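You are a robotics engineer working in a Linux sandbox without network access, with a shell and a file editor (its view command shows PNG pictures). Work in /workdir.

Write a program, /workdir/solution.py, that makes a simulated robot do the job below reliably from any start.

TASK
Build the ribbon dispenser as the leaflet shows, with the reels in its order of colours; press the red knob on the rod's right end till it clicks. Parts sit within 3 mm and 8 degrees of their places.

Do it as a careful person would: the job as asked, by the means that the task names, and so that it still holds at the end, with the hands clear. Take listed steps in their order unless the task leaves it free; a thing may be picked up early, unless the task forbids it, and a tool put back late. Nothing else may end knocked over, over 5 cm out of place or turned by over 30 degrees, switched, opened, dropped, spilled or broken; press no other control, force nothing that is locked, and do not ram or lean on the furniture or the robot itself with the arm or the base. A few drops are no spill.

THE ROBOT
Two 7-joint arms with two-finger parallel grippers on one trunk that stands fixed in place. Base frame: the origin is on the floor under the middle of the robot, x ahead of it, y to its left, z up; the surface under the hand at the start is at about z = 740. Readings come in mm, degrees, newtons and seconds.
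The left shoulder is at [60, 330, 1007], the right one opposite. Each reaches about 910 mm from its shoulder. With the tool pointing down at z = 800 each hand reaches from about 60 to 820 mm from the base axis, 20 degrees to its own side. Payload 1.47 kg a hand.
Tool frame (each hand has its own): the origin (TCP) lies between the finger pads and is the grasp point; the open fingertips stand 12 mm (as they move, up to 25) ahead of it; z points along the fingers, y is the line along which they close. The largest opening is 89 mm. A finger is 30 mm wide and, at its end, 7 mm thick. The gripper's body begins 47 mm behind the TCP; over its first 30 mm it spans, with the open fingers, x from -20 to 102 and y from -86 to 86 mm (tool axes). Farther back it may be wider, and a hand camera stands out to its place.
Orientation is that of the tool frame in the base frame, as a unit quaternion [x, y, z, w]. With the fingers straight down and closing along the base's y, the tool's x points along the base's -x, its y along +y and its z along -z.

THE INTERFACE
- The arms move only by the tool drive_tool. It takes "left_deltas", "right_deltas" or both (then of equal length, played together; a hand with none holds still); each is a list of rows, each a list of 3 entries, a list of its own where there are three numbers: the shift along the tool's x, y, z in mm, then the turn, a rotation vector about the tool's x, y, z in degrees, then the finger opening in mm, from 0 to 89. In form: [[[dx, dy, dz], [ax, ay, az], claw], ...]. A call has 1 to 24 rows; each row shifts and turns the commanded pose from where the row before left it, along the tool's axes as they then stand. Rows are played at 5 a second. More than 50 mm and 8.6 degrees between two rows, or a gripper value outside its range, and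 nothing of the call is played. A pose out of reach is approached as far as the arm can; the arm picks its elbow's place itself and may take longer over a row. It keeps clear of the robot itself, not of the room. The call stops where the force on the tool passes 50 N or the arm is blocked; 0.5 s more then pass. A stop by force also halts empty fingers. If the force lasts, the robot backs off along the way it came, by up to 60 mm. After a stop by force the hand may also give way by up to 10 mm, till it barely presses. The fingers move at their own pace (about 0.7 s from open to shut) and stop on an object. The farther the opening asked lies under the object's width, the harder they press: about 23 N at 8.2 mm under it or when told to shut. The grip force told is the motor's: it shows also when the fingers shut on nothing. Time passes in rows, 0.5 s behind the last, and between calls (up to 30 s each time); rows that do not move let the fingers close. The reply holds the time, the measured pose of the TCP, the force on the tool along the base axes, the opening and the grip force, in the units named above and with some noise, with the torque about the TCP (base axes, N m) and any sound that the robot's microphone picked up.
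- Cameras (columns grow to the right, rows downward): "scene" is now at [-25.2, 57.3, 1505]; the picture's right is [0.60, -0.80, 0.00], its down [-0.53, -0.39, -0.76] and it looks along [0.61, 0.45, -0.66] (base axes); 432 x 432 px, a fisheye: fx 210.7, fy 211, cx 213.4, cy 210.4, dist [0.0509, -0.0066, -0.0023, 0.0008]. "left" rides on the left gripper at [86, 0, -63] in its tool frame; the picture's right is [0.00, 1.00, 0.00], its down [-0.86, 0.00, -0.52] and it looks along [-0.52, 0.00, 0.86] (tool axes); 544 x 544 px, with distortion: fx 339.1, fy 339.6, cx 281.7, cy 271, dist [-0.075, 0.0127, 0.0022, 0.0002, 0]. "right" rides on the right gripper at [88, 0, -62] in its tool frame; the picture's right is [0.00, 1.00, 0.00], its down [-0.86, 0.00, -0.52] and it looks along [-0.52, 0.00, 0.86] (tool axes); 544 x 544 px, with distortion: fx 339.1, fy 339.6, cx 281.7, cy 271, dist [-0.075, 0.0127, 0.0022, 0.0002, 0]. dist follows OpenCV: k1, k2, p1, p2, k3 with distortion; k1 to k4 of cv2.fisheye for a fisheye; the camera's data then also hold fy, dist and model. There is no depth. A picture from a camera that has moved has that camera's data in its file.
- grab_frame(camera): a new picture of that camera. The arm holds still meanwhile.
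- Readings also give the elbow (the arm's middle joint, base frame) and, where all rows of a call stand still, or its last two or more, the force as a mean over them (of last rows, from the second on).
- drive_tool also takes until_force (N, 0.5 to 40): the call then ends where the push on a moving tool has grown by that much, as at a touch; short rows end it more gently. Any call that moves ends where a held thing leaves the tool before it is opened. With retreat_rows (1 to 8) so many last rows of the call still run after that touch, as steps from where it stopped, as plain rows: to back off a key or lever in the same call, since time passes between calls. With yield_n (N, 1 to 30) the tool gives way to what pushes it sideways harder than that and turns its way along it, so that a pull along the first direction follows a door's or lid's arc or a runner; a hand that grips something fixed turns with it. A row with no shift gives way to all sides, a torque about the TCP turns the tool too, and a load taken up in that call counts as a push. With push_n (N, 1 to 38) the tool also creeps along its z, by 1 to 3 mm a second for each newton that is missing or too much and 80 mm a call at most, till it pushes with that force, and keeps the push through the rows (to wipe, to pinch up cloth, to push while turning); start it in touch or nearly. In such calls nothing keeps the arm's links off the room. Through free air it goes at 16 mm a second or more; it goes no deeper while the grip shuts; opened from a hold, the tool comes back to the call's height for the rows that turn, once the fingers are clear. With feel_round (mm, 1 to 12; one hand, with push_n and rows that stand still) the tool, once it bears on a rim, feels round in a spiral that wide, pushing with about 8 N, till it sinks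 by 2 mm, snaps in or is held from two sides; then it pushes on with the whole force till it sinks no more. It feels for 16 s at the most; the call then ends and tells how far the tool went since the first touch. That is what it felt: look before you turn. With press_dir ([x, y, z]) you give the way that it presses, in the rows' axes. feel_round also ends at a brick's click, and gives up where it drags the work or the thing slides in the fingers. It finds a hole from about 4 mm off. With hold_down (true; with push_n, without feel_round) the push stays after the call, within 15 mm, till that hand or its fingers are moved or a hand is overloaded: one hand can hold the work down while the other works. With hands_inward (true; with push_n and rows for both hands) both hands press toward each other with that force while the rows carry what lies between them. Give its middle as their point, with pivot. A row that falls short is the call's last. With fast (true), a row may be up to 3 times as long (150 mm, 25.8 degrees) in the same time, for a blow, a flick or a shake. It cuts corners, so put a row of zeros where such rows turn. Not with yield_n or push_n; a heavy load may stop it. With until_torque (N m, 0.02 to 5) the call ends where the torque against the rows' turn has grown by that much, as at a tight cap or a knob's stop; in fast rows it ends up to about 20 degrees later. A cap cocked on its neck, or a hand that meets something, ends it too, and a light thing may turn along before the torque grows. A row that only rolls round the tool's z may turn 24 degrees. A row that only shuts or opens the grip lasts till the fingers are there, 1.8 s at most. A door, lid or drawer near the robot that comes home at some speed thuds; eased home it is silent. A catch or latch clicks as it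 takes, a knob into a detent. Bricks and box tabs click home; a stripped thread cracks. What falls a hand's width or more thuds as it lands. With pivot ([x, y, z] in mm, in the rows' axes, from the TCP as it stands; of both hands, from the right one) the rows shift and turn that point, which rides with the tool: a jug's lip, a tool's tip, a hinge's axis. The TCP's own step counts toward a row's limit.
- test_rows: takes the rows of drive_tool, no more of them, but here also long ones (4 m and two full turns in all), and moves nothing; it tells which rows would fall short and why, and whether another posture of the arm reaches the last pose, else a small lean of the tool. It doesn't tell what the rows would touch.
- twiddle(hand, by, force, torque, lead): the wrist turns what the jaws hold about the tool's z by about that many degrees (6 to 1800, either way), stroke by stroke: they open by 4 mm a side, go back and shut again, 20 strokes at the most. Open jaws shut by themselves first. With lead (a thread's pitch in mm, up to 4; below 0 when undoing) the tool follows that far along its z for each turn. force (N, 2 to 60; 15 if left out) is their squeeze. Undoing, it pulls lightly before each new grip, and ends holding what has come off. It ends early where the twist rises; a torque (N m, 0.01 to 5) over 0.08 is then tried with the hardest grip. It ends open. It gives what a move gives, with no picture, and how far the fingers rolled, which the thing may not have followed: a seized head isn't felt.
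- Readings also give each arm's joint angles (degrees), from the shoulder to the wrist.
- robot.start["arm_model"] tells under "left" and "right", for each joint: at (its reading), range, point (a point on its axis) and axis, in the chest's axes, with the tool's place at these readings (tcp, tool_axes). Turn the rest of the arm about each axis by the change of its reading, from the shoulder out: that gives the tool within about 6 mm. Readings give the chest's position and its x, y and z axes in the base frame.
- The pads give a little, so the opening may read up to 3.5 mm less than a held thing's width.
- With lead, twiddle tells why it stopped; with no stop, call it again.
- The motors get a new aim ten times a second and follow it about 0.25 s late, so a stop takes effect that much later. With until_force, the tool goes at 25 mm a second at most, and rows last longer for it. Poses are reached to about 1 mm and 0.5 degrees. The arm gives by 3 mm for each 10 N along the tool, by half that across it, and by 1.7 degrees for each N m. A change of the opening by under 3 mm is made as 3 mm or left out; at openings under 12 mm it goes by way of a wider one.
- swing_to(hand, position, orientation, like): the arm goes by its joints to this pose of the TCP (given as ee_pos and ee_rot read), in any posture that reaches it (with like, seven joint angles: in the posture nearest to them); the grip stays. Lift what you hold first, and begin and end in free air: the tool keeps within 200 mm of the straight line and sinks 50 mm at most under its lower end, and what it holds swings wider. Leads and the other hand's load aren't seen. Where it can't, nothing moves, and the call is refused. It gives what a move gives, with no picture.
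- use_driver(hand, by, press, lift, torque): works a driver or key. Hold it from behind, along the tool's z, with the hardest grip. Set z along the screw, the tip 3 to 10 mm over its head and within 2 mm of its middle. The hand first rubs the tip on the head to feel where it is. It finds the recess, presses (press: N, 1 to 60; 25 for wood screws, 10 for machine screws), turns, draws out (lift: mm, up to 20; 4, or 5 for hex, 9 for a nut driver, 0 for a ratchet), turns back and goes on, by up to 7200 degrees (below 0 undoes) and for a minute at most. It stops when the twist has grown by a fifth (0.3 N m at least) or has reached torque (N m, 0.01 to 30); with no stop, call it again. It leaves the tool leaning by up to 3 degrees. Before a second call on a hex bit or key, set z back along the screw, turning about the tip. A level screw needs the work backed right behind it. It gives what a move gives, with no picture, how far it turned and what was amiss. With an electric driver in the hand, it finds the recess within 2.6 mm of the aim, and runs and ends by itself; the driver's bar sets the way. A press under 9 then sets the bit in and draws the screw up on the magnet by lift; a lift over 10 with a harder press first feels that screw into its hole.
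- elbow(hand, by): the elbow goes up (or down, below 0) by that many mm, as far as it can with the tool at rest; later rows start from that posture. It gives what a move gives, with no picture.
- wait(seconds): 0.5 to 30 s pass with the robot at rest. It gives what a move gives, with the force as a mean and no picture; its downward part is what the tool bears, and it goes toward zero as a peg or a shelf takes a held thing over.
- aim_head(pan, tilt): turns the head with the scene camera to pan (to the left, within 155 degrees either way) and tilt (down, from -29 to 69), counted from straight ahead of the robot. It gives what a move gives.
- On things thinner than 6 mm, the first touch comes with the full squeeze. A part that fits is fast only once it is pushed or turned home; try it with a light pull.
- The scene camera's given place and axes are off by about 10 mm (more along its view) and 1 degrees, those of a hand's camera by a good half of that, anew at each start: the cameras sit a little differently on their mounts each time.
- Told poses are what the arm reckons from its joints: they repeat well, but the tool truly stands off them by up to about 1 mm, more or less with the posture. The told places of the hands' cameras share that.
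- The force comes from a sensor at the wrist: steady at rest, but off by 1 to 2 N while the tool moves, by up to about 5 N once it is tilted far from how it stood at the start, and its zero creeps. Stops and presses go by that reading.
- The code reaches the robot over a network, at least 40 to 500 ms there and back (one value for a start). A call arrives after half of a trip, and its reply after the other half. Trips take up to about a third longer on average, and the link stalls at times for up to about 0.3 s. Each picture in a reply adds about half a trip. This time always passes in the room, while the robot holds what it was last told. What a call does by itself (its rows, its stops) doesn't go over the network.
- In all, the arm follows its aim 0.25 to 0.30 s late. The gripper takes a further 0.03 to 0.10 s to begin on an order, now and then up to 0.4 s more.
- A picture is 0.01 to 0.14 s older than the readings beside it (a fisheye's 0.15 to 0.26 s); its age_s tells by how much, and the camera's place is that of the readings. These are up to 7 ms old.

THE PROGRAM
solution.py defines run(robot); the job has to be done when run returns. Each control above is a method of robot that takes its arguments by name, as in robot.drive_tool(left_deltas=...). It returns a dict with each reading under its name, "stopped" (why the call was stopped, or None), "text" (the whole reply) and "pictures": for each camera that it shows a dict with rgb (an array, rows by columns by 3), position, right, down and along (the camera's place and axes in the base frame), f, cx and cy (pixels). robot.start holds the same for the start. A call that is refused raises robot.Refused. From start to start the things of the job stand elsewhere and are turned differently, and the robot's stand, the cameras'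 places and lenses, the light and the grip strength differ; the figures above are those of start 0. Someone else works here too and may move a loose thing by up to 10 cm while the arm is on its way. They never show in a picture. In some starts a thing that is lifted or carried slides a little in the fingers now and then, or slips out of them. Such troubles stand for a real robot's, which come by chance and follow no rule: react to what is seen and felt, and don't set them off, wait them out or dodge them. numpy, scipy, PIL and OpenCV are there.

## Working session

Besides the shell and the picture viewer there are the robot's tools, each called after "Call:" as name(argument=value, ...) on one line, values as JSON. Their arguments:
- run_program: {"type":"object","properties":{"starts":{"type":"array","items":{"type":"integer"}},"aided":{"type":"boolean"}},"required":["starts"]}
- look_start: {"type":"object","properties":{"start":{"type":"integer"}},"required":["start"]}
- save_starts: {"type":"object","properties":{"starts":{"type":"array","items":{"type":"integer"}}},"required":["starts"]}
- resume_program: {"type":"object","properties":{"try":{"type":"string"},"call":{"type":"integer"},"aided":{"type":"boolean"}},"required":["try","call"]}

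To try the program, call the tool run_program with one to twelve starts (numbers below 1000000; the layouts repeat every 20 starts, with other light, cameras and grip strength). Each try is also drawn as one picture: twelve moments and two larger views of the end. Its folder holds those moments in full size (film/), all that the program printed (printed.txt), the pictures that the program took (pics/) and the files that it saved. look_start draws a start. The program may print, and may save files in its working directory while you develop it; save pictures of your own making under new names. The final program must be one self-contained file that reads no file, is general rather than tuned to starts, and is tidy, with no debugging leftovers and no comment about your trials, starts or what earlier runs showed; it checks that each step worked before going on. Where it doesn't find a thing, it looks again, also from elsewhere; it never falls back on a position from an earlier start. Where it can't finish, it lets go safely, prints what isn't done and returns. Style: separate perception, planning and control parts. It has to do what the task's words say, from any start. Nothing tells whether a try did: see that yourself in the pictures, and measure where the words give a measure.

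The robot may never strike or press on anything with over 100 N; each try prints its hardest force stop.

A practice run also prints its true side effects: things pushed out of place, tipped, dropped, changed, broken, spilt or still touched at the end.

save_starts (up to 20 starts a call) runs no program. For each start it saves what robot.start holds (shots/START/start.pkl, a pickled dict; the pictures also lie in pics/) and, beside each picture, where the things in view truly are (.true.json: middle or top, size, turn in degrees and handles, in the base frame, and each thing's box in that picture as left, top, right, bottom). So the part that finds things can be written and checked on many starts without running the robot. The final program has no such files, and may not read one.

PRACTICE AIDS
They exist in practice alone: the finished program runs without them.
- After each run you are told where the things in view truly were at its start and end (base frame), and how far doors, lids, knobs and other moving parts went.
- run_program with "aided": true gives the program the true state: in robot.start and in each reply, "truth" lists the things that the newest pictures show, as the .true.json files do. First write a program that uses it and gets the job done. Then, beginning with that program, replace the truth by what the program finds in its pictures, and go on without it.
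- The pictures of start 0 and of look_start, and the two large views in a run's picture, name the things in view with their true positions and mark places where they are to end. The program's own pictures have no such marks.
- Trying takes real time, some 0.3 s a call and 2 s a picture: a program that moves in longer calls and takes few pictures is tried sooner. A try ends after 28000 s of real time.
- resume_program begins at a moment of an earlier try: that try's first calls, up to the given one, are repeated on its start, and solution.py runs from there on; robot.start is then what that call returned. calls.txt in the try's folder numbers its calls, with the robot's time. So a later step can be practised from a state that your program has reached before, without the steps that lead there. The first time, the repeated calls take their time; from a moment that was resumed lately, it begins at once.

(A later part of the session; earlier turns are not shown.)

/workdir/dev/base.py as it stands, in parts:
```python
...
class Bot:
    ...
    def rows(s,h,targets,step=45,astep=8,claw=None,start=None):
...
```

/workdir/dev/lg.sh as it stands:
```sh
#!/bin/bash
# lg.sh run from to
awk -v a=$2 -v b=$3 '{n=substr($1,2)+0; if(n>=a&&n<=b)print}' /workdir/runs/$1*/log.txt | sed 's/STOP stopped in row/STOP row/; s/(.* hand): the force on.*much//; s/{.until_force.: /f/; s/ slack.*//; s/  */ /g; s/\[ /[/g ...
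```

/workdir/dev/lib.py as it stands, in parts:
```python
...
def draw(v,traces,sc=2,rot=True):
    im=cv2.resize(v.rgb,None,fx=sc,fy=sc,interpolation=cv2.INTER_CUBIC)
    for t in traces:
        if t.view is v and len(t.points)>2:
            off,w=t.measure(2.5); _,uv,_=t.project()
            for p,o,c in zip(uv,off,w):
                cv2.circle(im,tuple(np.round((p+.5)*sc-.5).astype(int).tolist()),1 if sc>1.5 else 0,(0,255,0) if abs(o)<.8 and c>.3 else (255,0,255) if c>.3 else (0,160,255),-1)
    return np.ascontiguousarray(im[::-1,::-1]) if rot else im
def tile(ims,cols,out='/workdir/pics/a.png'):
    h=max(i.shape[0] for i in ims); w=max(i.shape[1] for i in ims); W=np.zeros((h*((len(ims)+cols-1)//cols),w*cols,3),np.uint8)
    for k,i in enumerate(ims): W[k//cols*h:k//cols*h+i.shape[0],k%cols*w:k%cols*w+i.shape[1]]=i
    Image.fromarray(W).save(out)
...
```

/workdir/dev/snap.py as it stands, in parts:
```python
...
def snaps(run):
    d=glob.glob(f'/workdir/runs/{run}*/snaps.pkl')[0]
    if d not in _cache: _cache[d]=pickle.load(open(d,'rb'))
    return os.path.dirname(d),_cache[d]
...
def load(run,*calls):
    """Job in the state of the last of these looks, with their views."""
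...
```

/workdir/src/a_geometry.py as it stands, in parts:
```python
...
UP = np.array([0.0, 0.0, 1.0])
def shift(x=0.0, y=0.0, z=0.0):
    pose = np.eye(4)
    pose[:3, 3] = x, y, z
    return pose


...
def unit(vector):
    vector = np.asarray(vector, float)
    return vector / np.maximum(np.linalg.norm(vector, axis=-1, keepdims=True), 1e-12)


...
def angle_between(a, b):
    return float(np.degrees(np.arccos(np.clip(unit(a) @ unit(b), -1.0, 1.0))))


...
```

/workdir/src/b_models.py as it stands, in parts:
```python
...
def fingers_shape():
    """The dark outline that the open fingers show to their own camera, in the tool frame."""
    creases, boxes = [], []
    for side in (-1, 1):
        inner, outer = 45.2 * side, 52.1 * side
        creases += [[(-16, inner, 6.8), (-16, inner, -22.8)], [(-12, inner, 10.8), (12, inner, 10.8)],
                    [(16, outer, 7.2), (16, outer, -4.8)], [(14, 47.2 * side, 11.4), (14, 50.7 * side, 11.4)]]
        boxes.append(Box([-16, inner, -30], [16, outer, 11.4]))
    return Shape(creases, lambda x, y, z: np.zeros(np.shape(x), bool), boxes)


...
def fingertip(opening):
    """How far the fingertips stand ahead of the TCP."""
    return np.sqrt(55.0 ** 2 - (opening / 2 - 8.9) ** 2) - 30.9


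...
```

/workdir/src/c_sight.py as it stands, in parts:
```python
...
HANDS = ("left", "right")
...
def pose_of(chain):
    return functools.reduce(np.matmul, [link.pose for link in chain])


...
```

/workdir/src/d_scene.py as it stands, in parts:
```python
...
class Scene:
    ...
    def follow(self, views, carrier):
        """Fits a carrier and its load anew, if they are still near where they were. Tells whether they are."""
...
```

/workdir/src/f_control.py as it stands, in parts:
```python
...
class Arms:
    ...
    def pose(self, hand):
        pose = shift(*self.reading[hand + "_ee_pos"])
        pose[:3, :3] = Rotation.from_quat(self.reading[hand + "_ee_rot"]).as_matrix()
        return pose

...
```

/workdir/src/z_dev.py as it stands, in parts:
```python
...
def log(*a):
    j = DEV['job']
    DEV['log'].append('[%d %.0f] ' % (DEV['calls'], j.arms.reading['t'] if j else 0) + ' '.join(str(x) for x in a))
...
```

```bash
cd /workdir && dev/lg.sh 010_start1 118 139; dev/lg.sh 010_start1 243 288
```

```text
[118 215] follow [118] board True [542.4 65.6 740.1] yaw -71.2 moved [-1.13 -0.29 -0.09] agree 0.79
[118 215] sees [118] divider True [0.05 0.25 0.08 -0.29 0.45 -0.06] agree 0.74
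[118 215] == lower_in divider real 292 cpu 26
[118 215] grasp right divider cost 0.2 way [0. 0. 0.] hold [0. 0. -90.]
[119 218] r 12 p [488.3 -129.2 868.3] e [-0.4 0.4 0.4 -0.2 -0.1 0.1] F [0.32 -0.25 -0.27] w 88.8 
[120 218] follow [120] plate holder True [469.4 -132. 740.1] yaw 7.4 moved [-0.27 0.34 0.25] agree 0.83
[120 218] sees [120] divider True [-0.03 0.05 -0.03 -0.05 0.16 0.16] agree 0.80
[121 220] r 5 p [489.3 -129.5 852.5] e [1. -0.1 -0.4 0.1 -0. -0. ] F [0.4 -0.1 0. ] w 23.7 
[122 223] r 7 f5} p [488.2 -129.9 801. ] e [-0. -0.4 0.1 0.1 -0. -0. ] F [0.1 0.2 -0.1] w 23.7 
[123 224] r 2 p [488.3 -129.7 797.8] e [0.1 -0.2 -0.1 0.1 -0. -0. ] F [0.1 -0.2 -0.2] w 23.7 
[124 226] r 3 p [488.3 -128.7 798.2] e [0. 0.9 0.4 0. -0. -0. ] F [0.34 -0.26 0.22] w 6.0 
[125 228] r 10 p [488.1 -129. 805.7] e [-0.2 -0. -0.4 0. -0. -0. ] F [0.39 0.03 -0.37] w 6.0 
[126 231] r 10 p [488.5 -129.2 819.5] e [0.3 -0.2 -0.3 0. -0. -0. ] F [0.32 0.09 -0.27] w 6.0 
[126 231] route right short inf
[127 234] l 9 p [369.8 420.6 980.1] e [-0.2 0.6 -0. -0.1 -0.2 -0.1] F [-0.7 -0.3 -0.4] w 88.8 
[128 238] r 17 p [546.7 84.1 844.3] e [-1.1 0.3 0.4 -0.1 0.1 -0.3] F [0.31 0.33 -0.28] w 6.0 
[129 241] l 9 p [501.8 182.2 925.1] e [-0.1 -0.4 -0.9 0.3 0.1 -0.1] F [-0.66 -0.5 -0.05] w 88.8 
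[131 241] follow [130, 131] board True [542.9 64.5 740.1] yaw -71.1 moved [1.24 0.13 0.05] agree 0.77
[131 241] gauge [130, 131] divider True [0.02 -0.7 -0.42 -0.42 -0.05 -0.07] agree 0.82 0.45
[132 244] r 7 f5} p [548.4 81.6 816.7] e [-0.3 -0.5 -0.3 0. 0.2 -0.1] F [0.5 0.3 0. ] w 6.0 
[133 245] r 3 f5} p [548.6 81.7 810. ] e [-0.1 -0.4 0.5 -0.1 0.2 -0.1] F [0.2 -0.1 -0.4] w 6.0 
[134 246] r 2 p [548.5 82.6 809.5] e [-0.2 0.5 0. -0. -0.4 -0.1] F [0.7 0.1 0.1] w 6.0 
[135 247] r 2 p [548.4 82.3 809.8] e [-0.3 0.2 0.3 -0.1 0.1 0.4] F [0.4 0. -0.2] w 6.0 
[136 249] r 7 f4} p [548.8 82.5 798.3] e [0.3 0.2 4.1 -0. 0. 0.1] F [0.3 -0.1 -0.1] w 6.0 STOP row 7 (right hand): the force on the tool changed by as muc
[137 250] r 3 p [548.9 82.5 798.3] e [0.2 0.1 -0. -0. 0. 0. ] F [0.38 -0.03 0.1 ] w 18.1 
[138 252] r 6 p [548.3 82.6 848.2] e [-0.1 0.1 -0.1 -0. 0. 0. ] F [0.3 -0.1 -0.2] w 18.1 
[139 252] follow [139] board True [542.2 65.5 740.1] yaw -71.2 moved [-1.24 -0.33 -0.09] agree 0.72
[139 252] sees [139] divider True [0.05 0.29 0.1 -0.35 0.53 -0.07] agree 0.65
[139 252] == lower_in divider real 346 cpu 28
[139 252] grasp right divider cost 0.4 way [0. 0. 0.] hold [0. 0. -90.]
[243 448] follow [243] board True [542. 62.4 740.1] yaw -71.1 moved [1.14 -1.41 -0.02] agree 0.78
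[243 448] sees [243] reel True [-0.44 -0.33 0. -0. -0.19 0.34] agree 0.80
[243 448] == lower_in reel real 560 cpu 41
[243 448] grasp left reel cost 0.5 way [0. 0. 0.] hold [0. 0. 0.]
[244 452] l 10 p [518.7 274. 861.8] e [0.4 0.1 0.1 0. 0.2 -0.1] F [-1.19 -0.25 0.43] w 88.8 
[245 452] follow [245] reel holder True [519. 273.7 740.1] yaw 169.9 moved [-0.59 0.39 0.1 ] agree 0.81
[245 452] sees [245] reel True [0.1 0.09 0.2 -0. 0.09 -0. ] agree 0.84
[246 454] l 4 p [518.5 273.8 847.1] e [-0.3 0.2 0.1 0. 0.2 0. ] F [-1.3 -0.4 0.3] w 70.0 
[247 457] l 7 f5} p [519.1 273.6 794.9] e [0.2 0. -0.1 -0.2 -0.2 0. ] F [-0.9 -0.5 0.1] w 70.0 
[248 458] l 2 p [519.2 273.7 792.2] e [0.3 0.1 0.2 0.2 -0.3 0. ] F [-1.3 -0.1 0. ] w 70.0 
[249 459] l 3 p [519.2 273.6 792.4] e [0.1 -0.1 0.3 0.1 -0.1 0. ] F [-1.17 -0.27 0.18] w 55.6 
[250 462] l 10 p [518.6 274. 800.2] e [-0.6 0.4 -0.1 0. -0. 0. ] F [-0.86 -0.14 -0.09] w 55.6 
[251 465] l 10 p [518.4 273.8 814. ] e [-0.4 -0.1 -0.2 0. -0. 0. ] F [-1.06 -0.68 -0.27] w 55.6 
[251 465] route left short inf
[252 468] r 11 p [369.9 -420.3 980. ] e [-0.1 -0.3 -0.1 0.1 0. -0. ] F [0.3 0.1 -0.8] w 88.8 
[253 472] l 15 p [561.9 36.7 848.9] e [-0.5 0.1 0.1 0.1 0.3 0.1] F [-0.83 -0.44 -0.21] w 55.6 
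[254 475] r 12 p [560.1 -114.8 945.5] e [0.6 0.1 -0.1 -0.1 -0.1 0.1] F [0.47 0.53 -0.29] w 88.8 
[256 475] follow [255, 256] board True [542.7 62.7 740.1] yaw -71.1 moved [-0.06 0.73 0.01] agree 0.48
[256 475] gauge [255, 256] reel True [-0.01 -0.07 0.19 -0. 0.55 -0.06] agree 0.90 0.83
[257 477] l 3 f5} p [565. 36.8 843.4] e [0.8 -0.4 -0.3 0.1 -0.3 -0.1] F [-1.2 -0.4 0.1] w 55.6 
[258 478] l 2 p [563.7 37.4 844.1] e [-0.5 0.2 0.4 -0. -0.2 -0.1] F [-1.1 0.1 0.2] w 55.6 
[259 479] l 2 p [564.2 37.1 843.3] e [-0. -0.1 -0.4 0. 0.2 0.3] F [-0.9 0. 0. ] w 55.6 
[260 481] l 17 f4} p [564.5 36.9 840.8] e [0.3 -0.2 45.4 0. 0.1 0.1] F [-1.3 0.1 0.6] w 55.6 STOP row 4 
[261 482] l 3 p [564.1 37.2 860.8] e [-0.3 0.2 -0. -0. 0.2 0. ] F [-0.9 -0.1 0. ] w 55.6 
[262 483] l 3 p [563.4 36.9 848. ] e [-0.5 -0.2 -0.6 0.2 -0.2 -0.1] F [-1.06 -0.34 -0.04] w 55.6 
[263 485] r 3 p [561.2 -114.5 945.5] e [-0.2 -0.2 -0.1 -0. -0.1 0.2] F [0.07 -0.07 -0.61] w 88.8 
[265 485] follow [264, 265] board True [542.8 63.9 740.1] yaw -71.1 moved [-1.16 -0.27 -0.13] agree 0.71
[265 485] gauge [264, 265] reel True [-0.03 -0.08 0.24 -0. 0.52 -0.09] agree 0.92 0.82
[266 487] l 3 f5} p [564. 38.4 843.2] e [0.4 -0.2 -0.1 0. -0.2 -0.3] F [-1. 0. 0.1] w 55.6 
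[267 491] l 17 f4} p [564. 38.7 798.6] e [0.1 0.3 3.4 0. -0.1 0.4] F [-1.2 -0.6 0.9] w 55.6 STOP row 17 (left hand): the force on the tool changed by as muc
[268 493] l 3 p [564.1 38.7 798.6] e [0.1 0.1 0. 0. -0. 0.1] F [-1.05 -0.51 0.65] w 66.4 
[269 495] l 6 p [563.7 38.4 848.5] e [-0.5 0.3 -0.1 0. -0. 0. ] F [-0.9 -0.1 0.2] w 66.4 
[270 495] follow [270] board True [542.1 62. 740.1] yaw -71.0 moved [1.62 -1.39 0.07] agree 0.77
[270 495] sees [270] reel True [0.1 -0.07 0.02 0. -0.61 0.47] agree 0.75
[270 495] == lower_in reel real 610 cpu 45
[270 495] grasp left reel cost 0.8 way [0. 0. 0.] hold [0. 0. 0.]
[271 498] l 10 p [465.1 283. 862.1] e [0.2 -0.2 0.5 -0.1 0.1 -0.1] F [-1.11 0.06 -0.12] w 88.8 
[272 498] follow [272] reel holder True [519.1 273.7 740.1] yaw 170.0 moved [-0.1 -0.01 0.03] agree 0.87
[272 498] sees [272] reel True [0.27 0.01 0.1 0. 0.13 -0.03] agree 0.84
[273 500] l 5 p [466.1 282.9 846.5] e [0.6 -0.2 -0.4 -0.2 0. 0.2] F [-1. -0.4 0.4] w 70.0 
[274 503] l 7 f5} p [465.6 283.2 795.3] e [-0. 0.1 0.4 0.2 -0.4 0.2] F [-1.2 -0.2 0.2] w 70.0 
[275 504] l 2 p [465.4 283. 791.7] e [-0.2 -0.1 -0.2 0. 0.3 -0.3] F [-1.1 0.1 -0.2] w 70.0 
[276 506] l 3 p [465.3 282.9 791.8] e [-0.2 -0.1 0. 0. 0.1 -0.1] F [-1.22 0.09 -0.13] w 56.0 
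[277 508] l 10 p [465. 282.8 799.4] e [-0.4 -0.1 -0.4 0. 0. -0. ] F [-1.05 -0.24 -0.12] w 56.0 
[278 511] l 10 p [464.9 283. 813.6] e [-0.2 0.2 0.1 0. 0. -0. ] F [-1.03 -0.08 -0.3 ] w 56.0 
[278 511] route left short inf
[279 514] r 11 p [369.4 -419.9 980.2] e [-0.6 0.1 0.1 0.3 -0. -0. ] F [0.3 -0.1 -0.1] w 88.8 
[280 518] l 15 p [572.1 6.7 847.9] e [-0.5 -0.3 -0.9 -0. -0. 0. ] F [-0.76 -0.21 -0.51] w 56.0 
[281 521] r 11 p [570.1 -144.4 945.5] e [0.3 0.1 -0.1 0. -0.1 -0.1] F [0.46 0.28 -0.22] w 88.8 
[283 521] follow [282, 283] board True [541.7 62.2 740.1] yaw -71.1 moved [-0.22 -0.27 -0.05] agree 0.47
[283 521] gauge [282, 283] reel True [-0.25 -0.06 0.78 -0.01 -0.16 -0.39] agree 0.91 0.84
[284 524] l 2 f5} p [573.3 7.8 843.7] e [0.1 -0.1 0.2 0. 0.1 0.4] F [-1.1 -0.4 -0.4] w 56.0 
[285 528] l 17 f4} p [574.5 8. 798. ] e [1.2 0.2 2.3 0. 0. 0.1] F [-0.9 -0.3 0.3] w 56.0 STOP row 17 (left hand): the force on the tool changed by as muc
[286 529] l 3 p [574.5 8. 798. ] e [0.4 0.1 -0. 0. 0. 0. ] F [-1.18 -0.31 0.14] w 66.4 
[287 531] l 6 p [573.9 8.5 848. ] e [-0.5 0.4 -0. 0. 0. 0. ] F [-0.9 0. -0.4] w 66.4 
[288 531] follow [288] board True [541.8 62. 740.1] yaw -71.0 moved [0.46 -0.78 0.07] agree 0.74
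[288 531] sees [288] reel True [-0.83 -0.32 -0.03 0. 0.88 -1.04] agree 0.70
[288 531] == thread_rod real 649 cpu 48
[288 531] grasp left rod cost 5.3 way [0. 0. 0.] hold [0. 0. 0.]
```

```bash
cd /workdir && export OMP_NUM_THREADS=1 && python3 - <<'E'
import re
p='src/b_models.py'; s=open(p).read()
s=s.replace("""[[(-16, inner, 6.8), (-16, inner, -22.8)], [(-12, inner, 10.8), (12, inner, 10.8)],
                    [(16, outer, 7.2), (16, outer, -4.8)], [(14, 47.2 * side, 11.4), (14, 50.7 * side, 11.4)]]""","""[[(-16, inner, 7.7), (-16, inner, -21.9)], [(-12, inner, 11.7), (12, inner, 11.7)],
                    [(16, outer, 8.1), (16, outer, -3.9)], [(14, 47.2 * side, 12.3), (14, 50.7 * side, 12.3)]]""")
s=s.replace("[16, outer, 11.4]","[16, outer, 12.3]").replace("** 2) - 30.9","** 2) - 30.0")
open(p,'w').write(s)
E
(python3 dev/t6.py 0 1 2 3 4 > /tmp/a.txt &  python3 dev/t6.py 5 6 7 8 9 > /tmp/b.txt; wait); cat /tmp/a.txt /tmp/b.txt | cut -c1-170
```

```text
0 True t 8 5 1 tab 739.99 mean [ 0.16  0.13 -0.06] max [0.74 0.86 0.49] yaw 0.5 min reel 0.67 knob 0.69 [358, 19, 47, 128, 228]
1 True t 8 6 1 tab 739.43 mean [0.53 0.58 0.51] max [1.16 1.44 1.  ] yaw -0.1 min knob 0.70 fingers 0.70 [358, 20, 47, 128, 227]
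2 True t 8 5 1 tab 739.89 mean [0.5  0.17 0.02] max [1.63 0.73 0.39] yaw -0.4 min reel 0.51 reel 0.51 [359, 22, 46, 126, 228]
3 True t 8 6 1 tab 739.30 mean [0.95 0.2  0.63] max [1.54 1.02 1.25] yaw -0.1 min bar 0.56 reel 0.66 [359, 19, 45, 126, 228]
4 True t 8 5 1 tab 740.28 mean [ 0.37  0.48 -0.3 ] max [0.99 0.89 0.78] yaw 0.2 min reel 0.53 cheek 0.69 [358, 18, 47, 128, 229]
5 True t 8 6 1 tab 739.89 mean [0.48 0.65 0.15] max [1.27 1.75 0.82] yaw 0.3 min bar 0.52 reel 0.59 [359, 19, 45, 126, 228]
6 True t 9 6 1 tab 739.98 mean [ 0.23  0.21 -0.09] max [0.79 2.16 0.77] yaw 0.0 min rod 0.60 knob 0.63 [0, 20, 44, 126, 228]
7 True t 8 5 1 tab 739.60 mean [ 0.46 -0.08  0.3 ] max [1.28 0.68 0.67] yaw -0.4 min bar 0.57 knob 0.59 [358, 20, 47, 127, 227]
8 True t 9 6 1 tab 740.23 mean [ 0.65  0.23 -0.29] max [1.25 3.51 0.73] yaw -0.3 min reel 0.61 knob 0.61 [0, 19, 45, 125, 228]
9 True t 8 5 1 tab 740.13 mean [ 0.36 -0.31 -0.17] max [1.1  0.7  0.63] yaw 0.2 min knob 0.57 bar 0.67 [358, 19, 47, 128, 229]
```

```bash
cd /workdir && export OMP_NUM_THREADS=1 && cat > dev/t8.py <<'E'
exec(open('/workdir/dev/snap.py').read())
import re
for run in sys.argv[2:]:
    d,D=snaps(run); rows=[]
    ns=[int(m.group(1)) for l in open(d+'/log.txt') for m in [re.match(r'\[\d+ \d+\] follow \[(\d+)[\],].* board True',l)] if m]
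    for n in ns:
        J,views=load(run,n); S=J.scene; dz=float(sys.argv[1])
        for h in HANDS: S.mounts[h].pose=shift(z=dz)@S.mounts[h].pose
        S.table.link.pose=shift(z=-dz*0.92)@S.table.link.pose
        b=J.board
        for v in views:
            for c in v.tools.values(): c[1].spread=np.zeros(6)
        if not S.follow(views,b): continue
        T=[t for t in (J.truth or []) if t['name']=='dispenser board']
        cam=pose_of(views[0].chain); a=unit(cam[:2,2]); p=b.pose()[:2,3]
        rows.append([n,views[0].hand=='left',angle_between(cam[:3,2],-UP),np.degrees(np.arctan2(a[1],a[0])),*(np.array(T[0]['centre'][:2])-p if T else [np.nan]*2)])
    R=np.array(rows)
    for key in sorted({(r[1],round(r[2]/15),round(r[3]/45)) for r in rows}):
        m=[r for r in rows if (r[1],round(r[2]/15),round(r[3]/45))==key]; m=np.array(m)
        a=np.radians(m[:,3]); al=m[:,4]*np.cos(a)+m[:,5]*np.sin(a); ac=-m[:,4]*np.sin(a)+m[:,5]*np.cos(a)
        print(run,'L' if key[0] else 'R',len(m),'pitch %.0f yaw %.0f'%(m[:,2].mean(),m[:,3].mean()),'xy',m[:,4:].mean(0),'sd',m[:,4:].std(0),'along %.2f across %.2f'%(al.mean(),ac.mean()))
E
(python3 dev/t8.py 0.9 010_start0 > /tmp/a.txt &  python3 dev/t8.py 0.9 010_start1 010_start3 > /tmp/b.txt; wait); cat /tmp/a.txt /tmp/b.txt | cut -c1-170
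```

```text
010_start0 R 10 pitch 55 yaw 93 xy [-0.23 -0.32] sd [0.25 0.27] along -0.31 across 0.25
010_start0 L 1 pitch 30 yaw -82 xy [-0.09 -0.26] sd [0. 0.] along 0.25 across -0.12
010_start0 L 1 pitch 31 yaw 71 xy [-0.27  0.62] sd [0. 0.] along 0.50 across 0.46
010_start0 L 2 pitch 55 yaw -76 xy [-0.05 -0.17] sd [0.1  0.17] along 0.15 across -0.09
010_start0 L 13 pitch 62 yaw -61 xy [ 0.06 -0.57] sd [0.48 0.42] along 0.53 across -0.22
010_start1 R 7 pitch 45 yaw 90 xy [0.39 2.3 ] sd [0.05 0.06] along 2.31 across -0.39
010_start1 R 1 pitch 61 yaw 14 xy [-0.39  0.9 ] sd [0. 0.] along -0.16 across 0.97
010_start1 R 13 pitch 62 yaw 89 xy [0.85 2.46] sd [0.28 0.18] along 2.47 across -0.83
010_start1 L 1 pitch 55 yaw -82 xy [-0.35  1.19] sd [0. 0.] along -1.23 across -0.17
010_start1 L 13 pitch 55 yaw -67 xy [ 0.51 -0.2 ] sd [0.17 0.36] along 0.39 across 0.39
010_start3 R 10 pitch 57 yaw 86 xy [1.09 1.07] sd [0.3  0.21] along 1.15 across -1.00
010_start3 L 1 pitch 31 yaw -179 xy [0.67 0.14] sd [0. 0.] along -0.67 across -0.13
010_start3 L 1 pitch 31 yaw -91 xy [ 0.62 -0.22] sd [0. 0.] along 0.21 across 0.63
010_start3 L 1 pitch 31 yaw 178 xy [ 0.65 -0.06] sd [0. 0.] along -0.65 across 0.04
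010_start3 L 12 pitch 63 yaw -70 xy [1.16 0.17] sd [0.31 0.18] along 0.24 across 1.15
```

```bash
cd /workdir && grep -n "left the tool\|STOP" runs/010_start2/log.txt | tail -5 | cut -c1-330; tail -12 runs/010_start2/log.txt | cut -c1-250; tail -5 runs/010_start2/calls.txt | cut -c1-400; grep -n "gauge" runs/010_start[013]/log.txt | awk '{print}' | cut -c1-140 | sed 's/  */ /g' | awk '{ if ($0 ~ /[ \[-][2-9]\.[0-9]/) print }' | head
```

```text
27:[30 59]   l 3  p [473.1  -1.6 785.4] e [ 2.6 -2.4  7.5  0.6 -0.1 -0.3] F [ 0.17 -0.14  0.23] w 57.6 STOP the pose is out of reach
28:[31 60]   l 3  p [469.2   1.8 824.1] e [ -3.5   3.2 -11.3  -1.1  -0.1   0. ] F [0.1 0.  0. ] w 57.6 STOP the pose is out of reach
48:[48 99]   l 7 {'until_force': 4} p [490.2  -5.6 777.7] e [-0.   0.6  3.8 -0.2 -0.3 -0.2] F [-0.4 -0.1  2.1] w 43.9 STOP stopped in row 7 (left hand): the force on the tool changed by as much
74:[70 137]   r 7 {'until_force': 4} p [490.4 -84.6 797.9] e [ 0.3 -0.3  3.2 -0.  -0.   0. ] F [ 0.1 -0.2  0.3] w 5.9 STOP stopped in row 7 (right hand): the force on the tool changed by as muc
92:[83 162]   r 17  p [445.4 -85.9 844. ] e [ -43.4 -157.    -0.2   -0.1    0.1  -43.7] F [ 0.  -0.3  0. ] w 0.0 STOP stopped in row 8 (right hand): the held thing left the tool; the comma
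[77 149]   r 7 {'until_force': 5} p [ 407.6 -221.9  800.8] e [-0.1  0.  -0.4  0.1  0.1  0. ] F [-0.1 -0.1  0. ] w 23.6 
[78 150]   r 2  p [ 407.6 -221.8  798.6] e [-0.1  0.1  0.4  0.1  0.1  0. ] F [-0.1 -0.3  0. ] w 23.6 
[79 152]   r 3  p [ 407.6 -221.9  798.6] e [-0.  -0.1  0.1  0.   0.   0. ] F [-0.09 -0.27 -0.09] w 5.9 
[80 154]   r 10  p [ 408.2 -222.   805.8] e [ 0.6 -0.1 -0.8  0.   0.   0. ] F [-0.19 -0.37 -0.2 ] w 5.9 
[81 157]   r 10  p [ 408.  -221.6  820.1] e [-0.   0.4  0.1  0.   0.   0. ] F [-0.19 -0.24 -0.24] w 5.9 
[81 157] route right short inf
[82 160]   l 12  p [369.  420.  981.1] e [-1.   0.   0.7  0.1 -0.  -0.3] F [ 0.5 -0.4 -0.1] w 88.4 
[83 162]   r 17  p [445.4 -85.9 844. ] e [ -43.4 -157.    -0.2   -0.1    0.1  -43.7] F [ 0.  -0.3  0. ] w 0.0 STOP stopped in row 8 (right hand): the held thing left the tool; the comma
[84 163]   r 3  p [445.2 -86.1 874.6] e [-0.2 -0.2  0.5 -0.1  0.1 -0.1] F [-0.1 -0.3 -0.1] w 0.0 
[85 166]   r 8  p [489.1  71.  843.9] e [ 0.3 -0.1 -0.3 -0.1 -0.2 -0.1] F [-0.05  0.11  0.16] w 0.0 
[86 169]   l 10  p [440.9 187.6 909.7] e [-0.3 -0.6  0.2 -0.   0.1 -0.2] F [ 0.9  -1.34 -0.75] w 88.4 
[88 169] end real 207 cpu 28
84 163.2 s drive_tool
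85 165.5 s drive_tool
86 168.6 s drive_tool
87 168.7 s grab_frame
88 168.8 s grab_frame
runs/010_start0/log.txt:130:[116 223] gauge [115, 116] divider True [-0.1 0.6 -2.37 0.33 -0.1 0.07] agree 0.68 0.73
runs/010_start0/log.txt:174:[152 288] gauge [151, 152] divider True [-0.08 -0.21 0.46 -3.23 -0.09 0.16] agree 0.47 0.77
runs/010_start0/log.txt:183:[161 299] gauge [160, 161] divider True [-0.09 -0.05 0.67 -2.6 -0.07 0.12] agree 0.56 0.77
runs/010_start0/log.txt:194:[172 311] gauge [171, 172] divider True [-0.11 -0.04 0.46 -2.03 -0.1 0.04] agree 0.67 0.75
runs/010_start1/log.txt:129:[112 206] gauge [111, 112] divider True [ 0.03 -0.7 -2.03 0.01 -0.07 -0.09] agree 0.81 0.63
```

```bash
cd /workdir && export OMP_NUM_THREADS=1 && cat > /tmp/v.py <<'E'
exec(open('/workdir/dev/snap.py').read())
J,views=load('010_start1',300,323,335,336)
tile([draw(v,[],1) for v in views],2)
E
python3 /tmp/v.py
```

```text
(no output)
```

View /workdir/pics/a.png

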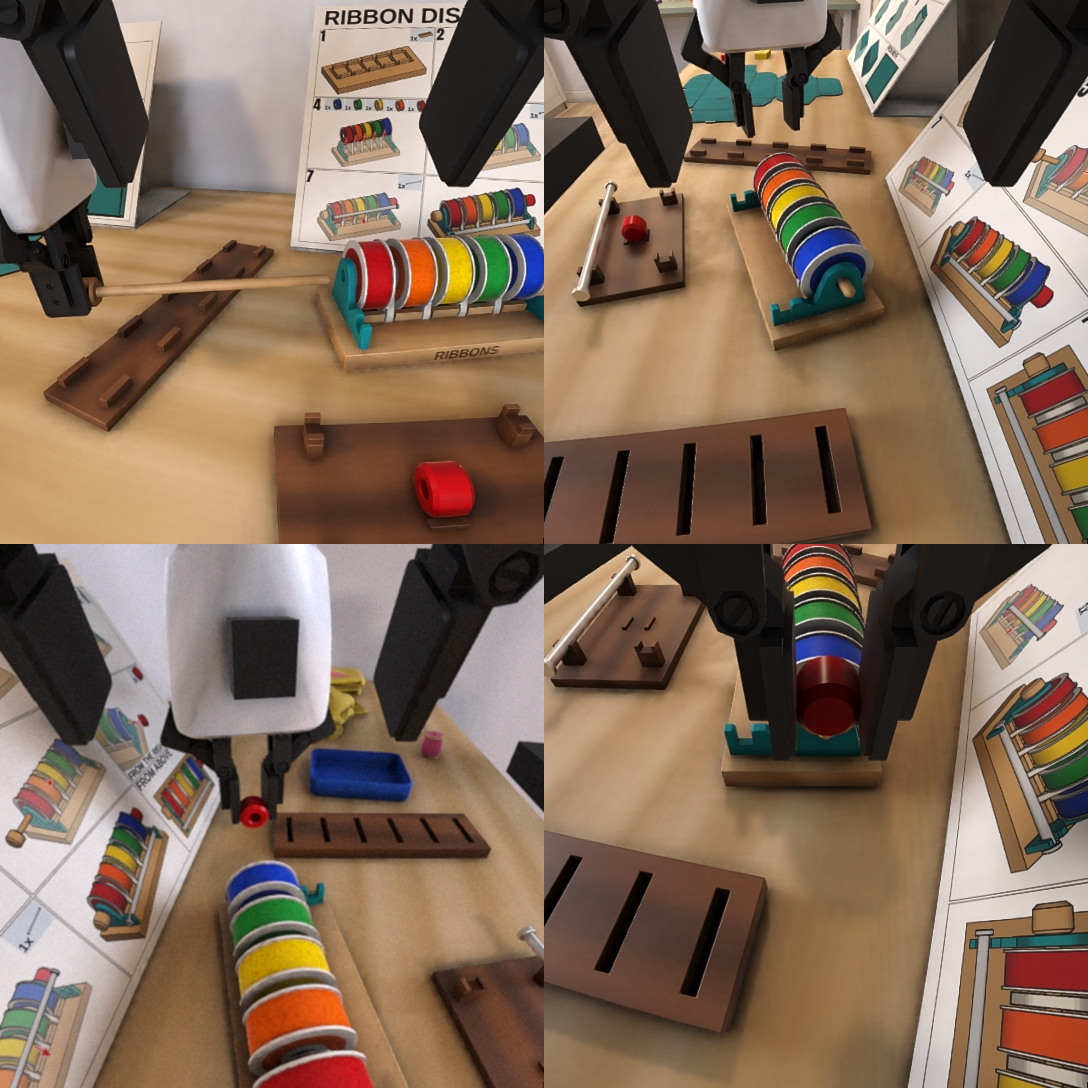

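```bash
cd /workdir && dev/lg.sh 010_start2 20 52; python3 - <<'E'
import pickle,numpy as np
d=pickle.load(open('/workdir/runs/010_start2/snaps.pkl','rb'))
for s in d['snaps']:
    if 20<s['call']<60: print(s['call'],s['state']['reading']['left_joint angles'],s['state']['reading']['left_elbow'])
r=pickle.load(open('/workdir/data/s0/r3.pkl','rb'))['reply']
import glob
st=pickle.load(open(glob.glob('/workdir/shots/*/start.pkl')[0],'rb'))
for h in ('left','right'): print([ (j['range']) for j in st['arm_model'][h]['joints']] if 'joints' in st['arm_model'][h] else st['arm_model'][h])
E
```

```text
[20 23] find board True [475.1 -6.6 740. ] yaw 51.8
[20 23] find reel holder True [465.7 209.2 740. ] yaw 170.6
[20 23] find plate holder True [346.7 -215.3 740. ] yaw 171.6
[20 23] find rod holder True [283.1 -3.4 740. ] yaw -79.8
[20 23] == set_board real 52 cpu 17
[20 23] site [479.2 -6.2 740.4] yaw -90.0
[21 46] l 5 p [470.6 0.2 848.1] e [0. -0.5 0.2 0.1 -0.2 0. ] F [0.5 -0.5 -0.27] w 88.7 
[22 46] follow [22] board True [479.2 -6.1 740.4] yaw 51.6 moved [0.04 0.09 0. ] agree 0.94
[22 46] sees [22] board True [0.04 0.09 0. -0. -0. 0. ] agree 0.94
[23 48] l 5 p [470.4 0.7 832.5] e [-0.1 -0.1 -0.4 -0. 0.1 0.2] F [-0.1 -0.5 0.2] w 58.0 
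[24 51] l 7 f5} p [471.2 0.6 781.6] e [0.7 -0.2 0.7 -0. 0.1 0. ] F [0.5 -0.1 0.8] w 58.0 
[25 52] l 2 p [471.4 0.1 780.9] e [0.9 -0.7 3. 0.3 0.1 0. ] F [0.7 0.2 3.8] w 58.3 
[26 53] l 2 p [471.9 -0.1 780. ] e [1.4 -0.9 2.1 0.7 0.1 0. ] F [1.3 -0.6 5.8] w 58.9 
[27 54] l 2 p [471.5 -0. 780.2] e [1. -0.8 2.3 0.3 0.1 -0.2] F [2.1 -0.7 7.1] w 58.9 STOP the hand bears on something
[28 55] l 2 p [471.7 -0.1 780. ] e [1.2 -0.9 2.1 0.5 0.1 -0.2] F [1.69 -1.42 7.35] w 59.2 STOP the hand bears on something
[29 56] l 3 p [473.9 -2.1 784.9] e [3.4 -2.9 7. 0.6 -0.1 -0.2] F [2.62 -2.1 12.73] w 0.0 STOP the hand bears on something
[30 59] l 3 p [473.1 -1.6 785.4] e [2.6 -2.4 7.5 0.6 -0.1 -0.3] F [0.17 -0.14 0.23] w 57.6 STOP the pose is out of reach
[31 60] l 3 p [469.2 1.8 824.1] e [-3.5 3.2 -11.3 -1.1 -0.1 0. ] F [0.1 0. 0. ] w 57.6 STOP the pose is out of reach
[32 61] l 3 p [470.6 0.4 847.8] e [0.1 -0.4 -0.1 -0. 0.1 0.3] F [0.25 -0.19 0.12] w 88.7 
[33 61] follow [33] board False [479.2 -6.1 740.4] yaw 51.6 moved [0. 0. 0.] agree 0.04
[33 61] == search board real 84 cpu 23
[34 65] l 13 p [369. 420.3 981.2] e [-1. 0.3 0.8 -0.3 0.1 -0.2] F [0.1 -0.1 0.2] w 88.7 
[35 68] r 9 p [434. -16.3 1020.3] e [1.1 0.2 -0.8 -0. 0.2 0.2] F [-0.35 0.16 -0.08] w 88.7 
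[36 68] find board True [465.4 -69.1 740.4] yaw 52.5
[36 68] follow [36] board True [465.3 -69.1 740.4] yaw 52.6 moved [-0.03 0.11 0. ] agree 0.82
[36 68] route left short inf
[37 73] r 14 p [370.3 -420. 979.8] e [0.3 0. -0.6 -0.2 -0. 0. ] F [-0.2 -0.1 -0.2] w 88.7 
[38 77] l 15 p [456.7 -62.8 847.6] e [0.1 -0.4 -0.3 0.1 -0.1 0.1] F [0.28 -0.65 -0.15] w 88.7 
[39 77] follow [39] board True [465.4 -69.8 740.4] yaw 52.4 moved [-0.52 -0.49 -0.15] agree 0.91
[39 77] sees [39] board True [-0.52 -0.49 -0. -0. -0. -0.15] agree 0.91
[40 78] l 4 p [456.9 -62.7 832.7] e [0.2 0.4 -0.2 0.1 -0.1 -0.2] F [0.3 -0.3 -0.1] w 57.6 
[41 81] l 7 f5} p [456.4 -62.7 781.2] e [-0.3 0.4 0.3 0.1 -0.1 -0.2] F [0.2 -0.4 -0.1] w 57.6 
[42 82] l 2 p [456.4 -63.6 778.1] e [-0.3 -0.5 0.2 0.1 -0.1 0.3] F [0. -0.2 0. ] w 57.6 
[43 84] l 3 p [456.1 -63.2 778. ] e [-0.4 0.3 -0.1 0. -0. 0.1] F [-0.09 0.11 0.34] w 43.9 
[44 87] l 10 p [456.1 -63.6 785.8] e [-0.1 -0.3 -0.2 -0.1 0. 0. ] F [0.18 -0.07 -1.56] w 43.9 
[45 89] l 10 p [456.2 -63.6 799.3] e [0.1 -0.1 -0.6 -0. 0. 0. ] F [0.29 -0.19 -1.69] w 43.9 
[47 97] l 30 p [490.8 -5.8 796.7] e [0.6 0.4 -1.2 -0.1 -0.2 0.4] F [0.45 -0.23 -1.66] w 43.9 
[48 99] l 7 f4} p [490.2 -5.6 777.7] e [-0. 0.6 3.8 -0.2 -0.3 -0.2] F [-0.4 -0.1 2.1] w 43.9 STOP row 7 
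[49 100] l 3 p [490.1 -5.6 777.7] e [-0.1 0.2 -0. -0. -0.1 -0.1] F [0.04 -0.04 0.14] w 57.6 
[50 102] l 6 p [490. -4.8 827.8] e [-0. 0.6 0.1 0.1 0.1 -0. ] F [0.3 -0.4 -0.3] w 57.6 
[51 103] l 4 p [490.1 -6.6 877.8] e [-0.1 -0.4 -0.1 0.1 0.1 0.3] F [0.07 -0.03 0.08] w 88.4 
[52 103] follow [52] board True [478.8 -6.8 740.4] yaw -89.7 moved [0.67 -0.38 0.35] agree 0.93
[52 103] == lower_in cheek real 125 cpu 25
[52 103] grasp right cheek cost 0.0 way [0. 0. 0.] hold [0. 0. -90.]
22 [45.3, 19.0, -6.9, 113.4, 2.7, 47.7, -91.5] [166.0, 231.8, 1267.0]
33 [45.7, 19.1, -7.4, 113.2, 3.4, 47.9, -92.3] [165.9, 230.9, 1267.1]
36 [16.8, -33.9, -28.0, 141.6, -16.0, 70.2, -74.8] [-53.0, 390.1, 1275.9]
39 [48.2, 24.4, -3.8, 105.1, 1.9, 50.6, -84.0] [175.1, 207.1, 1252.0]
52 [81.5, 28.8, -50.2, 105.5, 25.8, 58.0, 110.4] [125.2, 166.9, 1247.1]
54 [81.5, 28.8, -50.2, 105.5, 25.8, 58.0, 110.4] [124.9, 167.0, 1248.3]
{'at': [76.77, -20.13, -57.79, 118.3, -17.55, 73.53, -154.18], 'range': [[-175.0, 175.0], [-116.0, 118.0], [-175.0, 175.0], [-3.0, 181.0], [-175.0, 175.0], [-95.0, 178.0], [-175.0, 175.0]], 'point': [[60.0, 330.0, 0.0], [60.0, 330.0, 0.0], [36.9, 428.1, 275.1], [86.2, 412.7, 284.7], [411.0, 281.8, 258.4], [411.0, 281.8, 258.4], [479.3, 248.6, 161.4]], 'axis': [[0.0, 0.0, -1.0], [0.9735, 0.2288, 0.0], [0.0787, -0.335, -0.9389], [0.3372, 0.8953, -0.2911], [-0.8633, 0.4174, 0.2837], [0.4347, 0.9006, -0.0022], [0.0012, 0.0018, 1.0]], 'slides': [False, False, False, False, False, False, False], 'tcp': [479.1, 248.4, 11.6], 'tool_axes': [[-1.0, -0.0009, 0.0012], [-0.0009, 1.0, -0.0018], [-0.0012, -0.0018, -1.0]]}
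{'at': [60.9, -20.71, -21.63, 116.41, -7.57, 83.13, -138.61], 'range': [[-175.0, 175.0], [-116.0, 118.0], [-175.0, 175.0], [-3.0, 181.0], [-175.0, 175.0], [-95.0, 178.0], [-175.0, 175.0]], 'point': [[60.0, -330.0, 0.0], [60.0, -330.0, 0.0], [9.6, -420.5, 274.1], [48.7, -390.0, 291.3], [317.2, -166.3, 325.9], [317.2, -166.3, 325.9], [374.0, -116.1, 228.8]], 'axis': [[0.0, 0.0, 1.0], [-0.8738, 0.4863, 0.0], [-0.1719, -0.309, 0.9354], [-0.6447, 0.7533, 0.1303], [0.7436, 0.6574, -0.1216], [-0.6624, 0.7492, -0.0004], [-0.0012, -0.0017, -1.0]], 'slides': [False, False, False, False, False, False, False], 'tcp': [373.8, -116.4, 79.0], 'tool_axes': [[-1.0, -0.0017, 0.0012], [-0.0017, 1.0, -0.0017], [-0.0012, -0.0017, -1.0]]}
```

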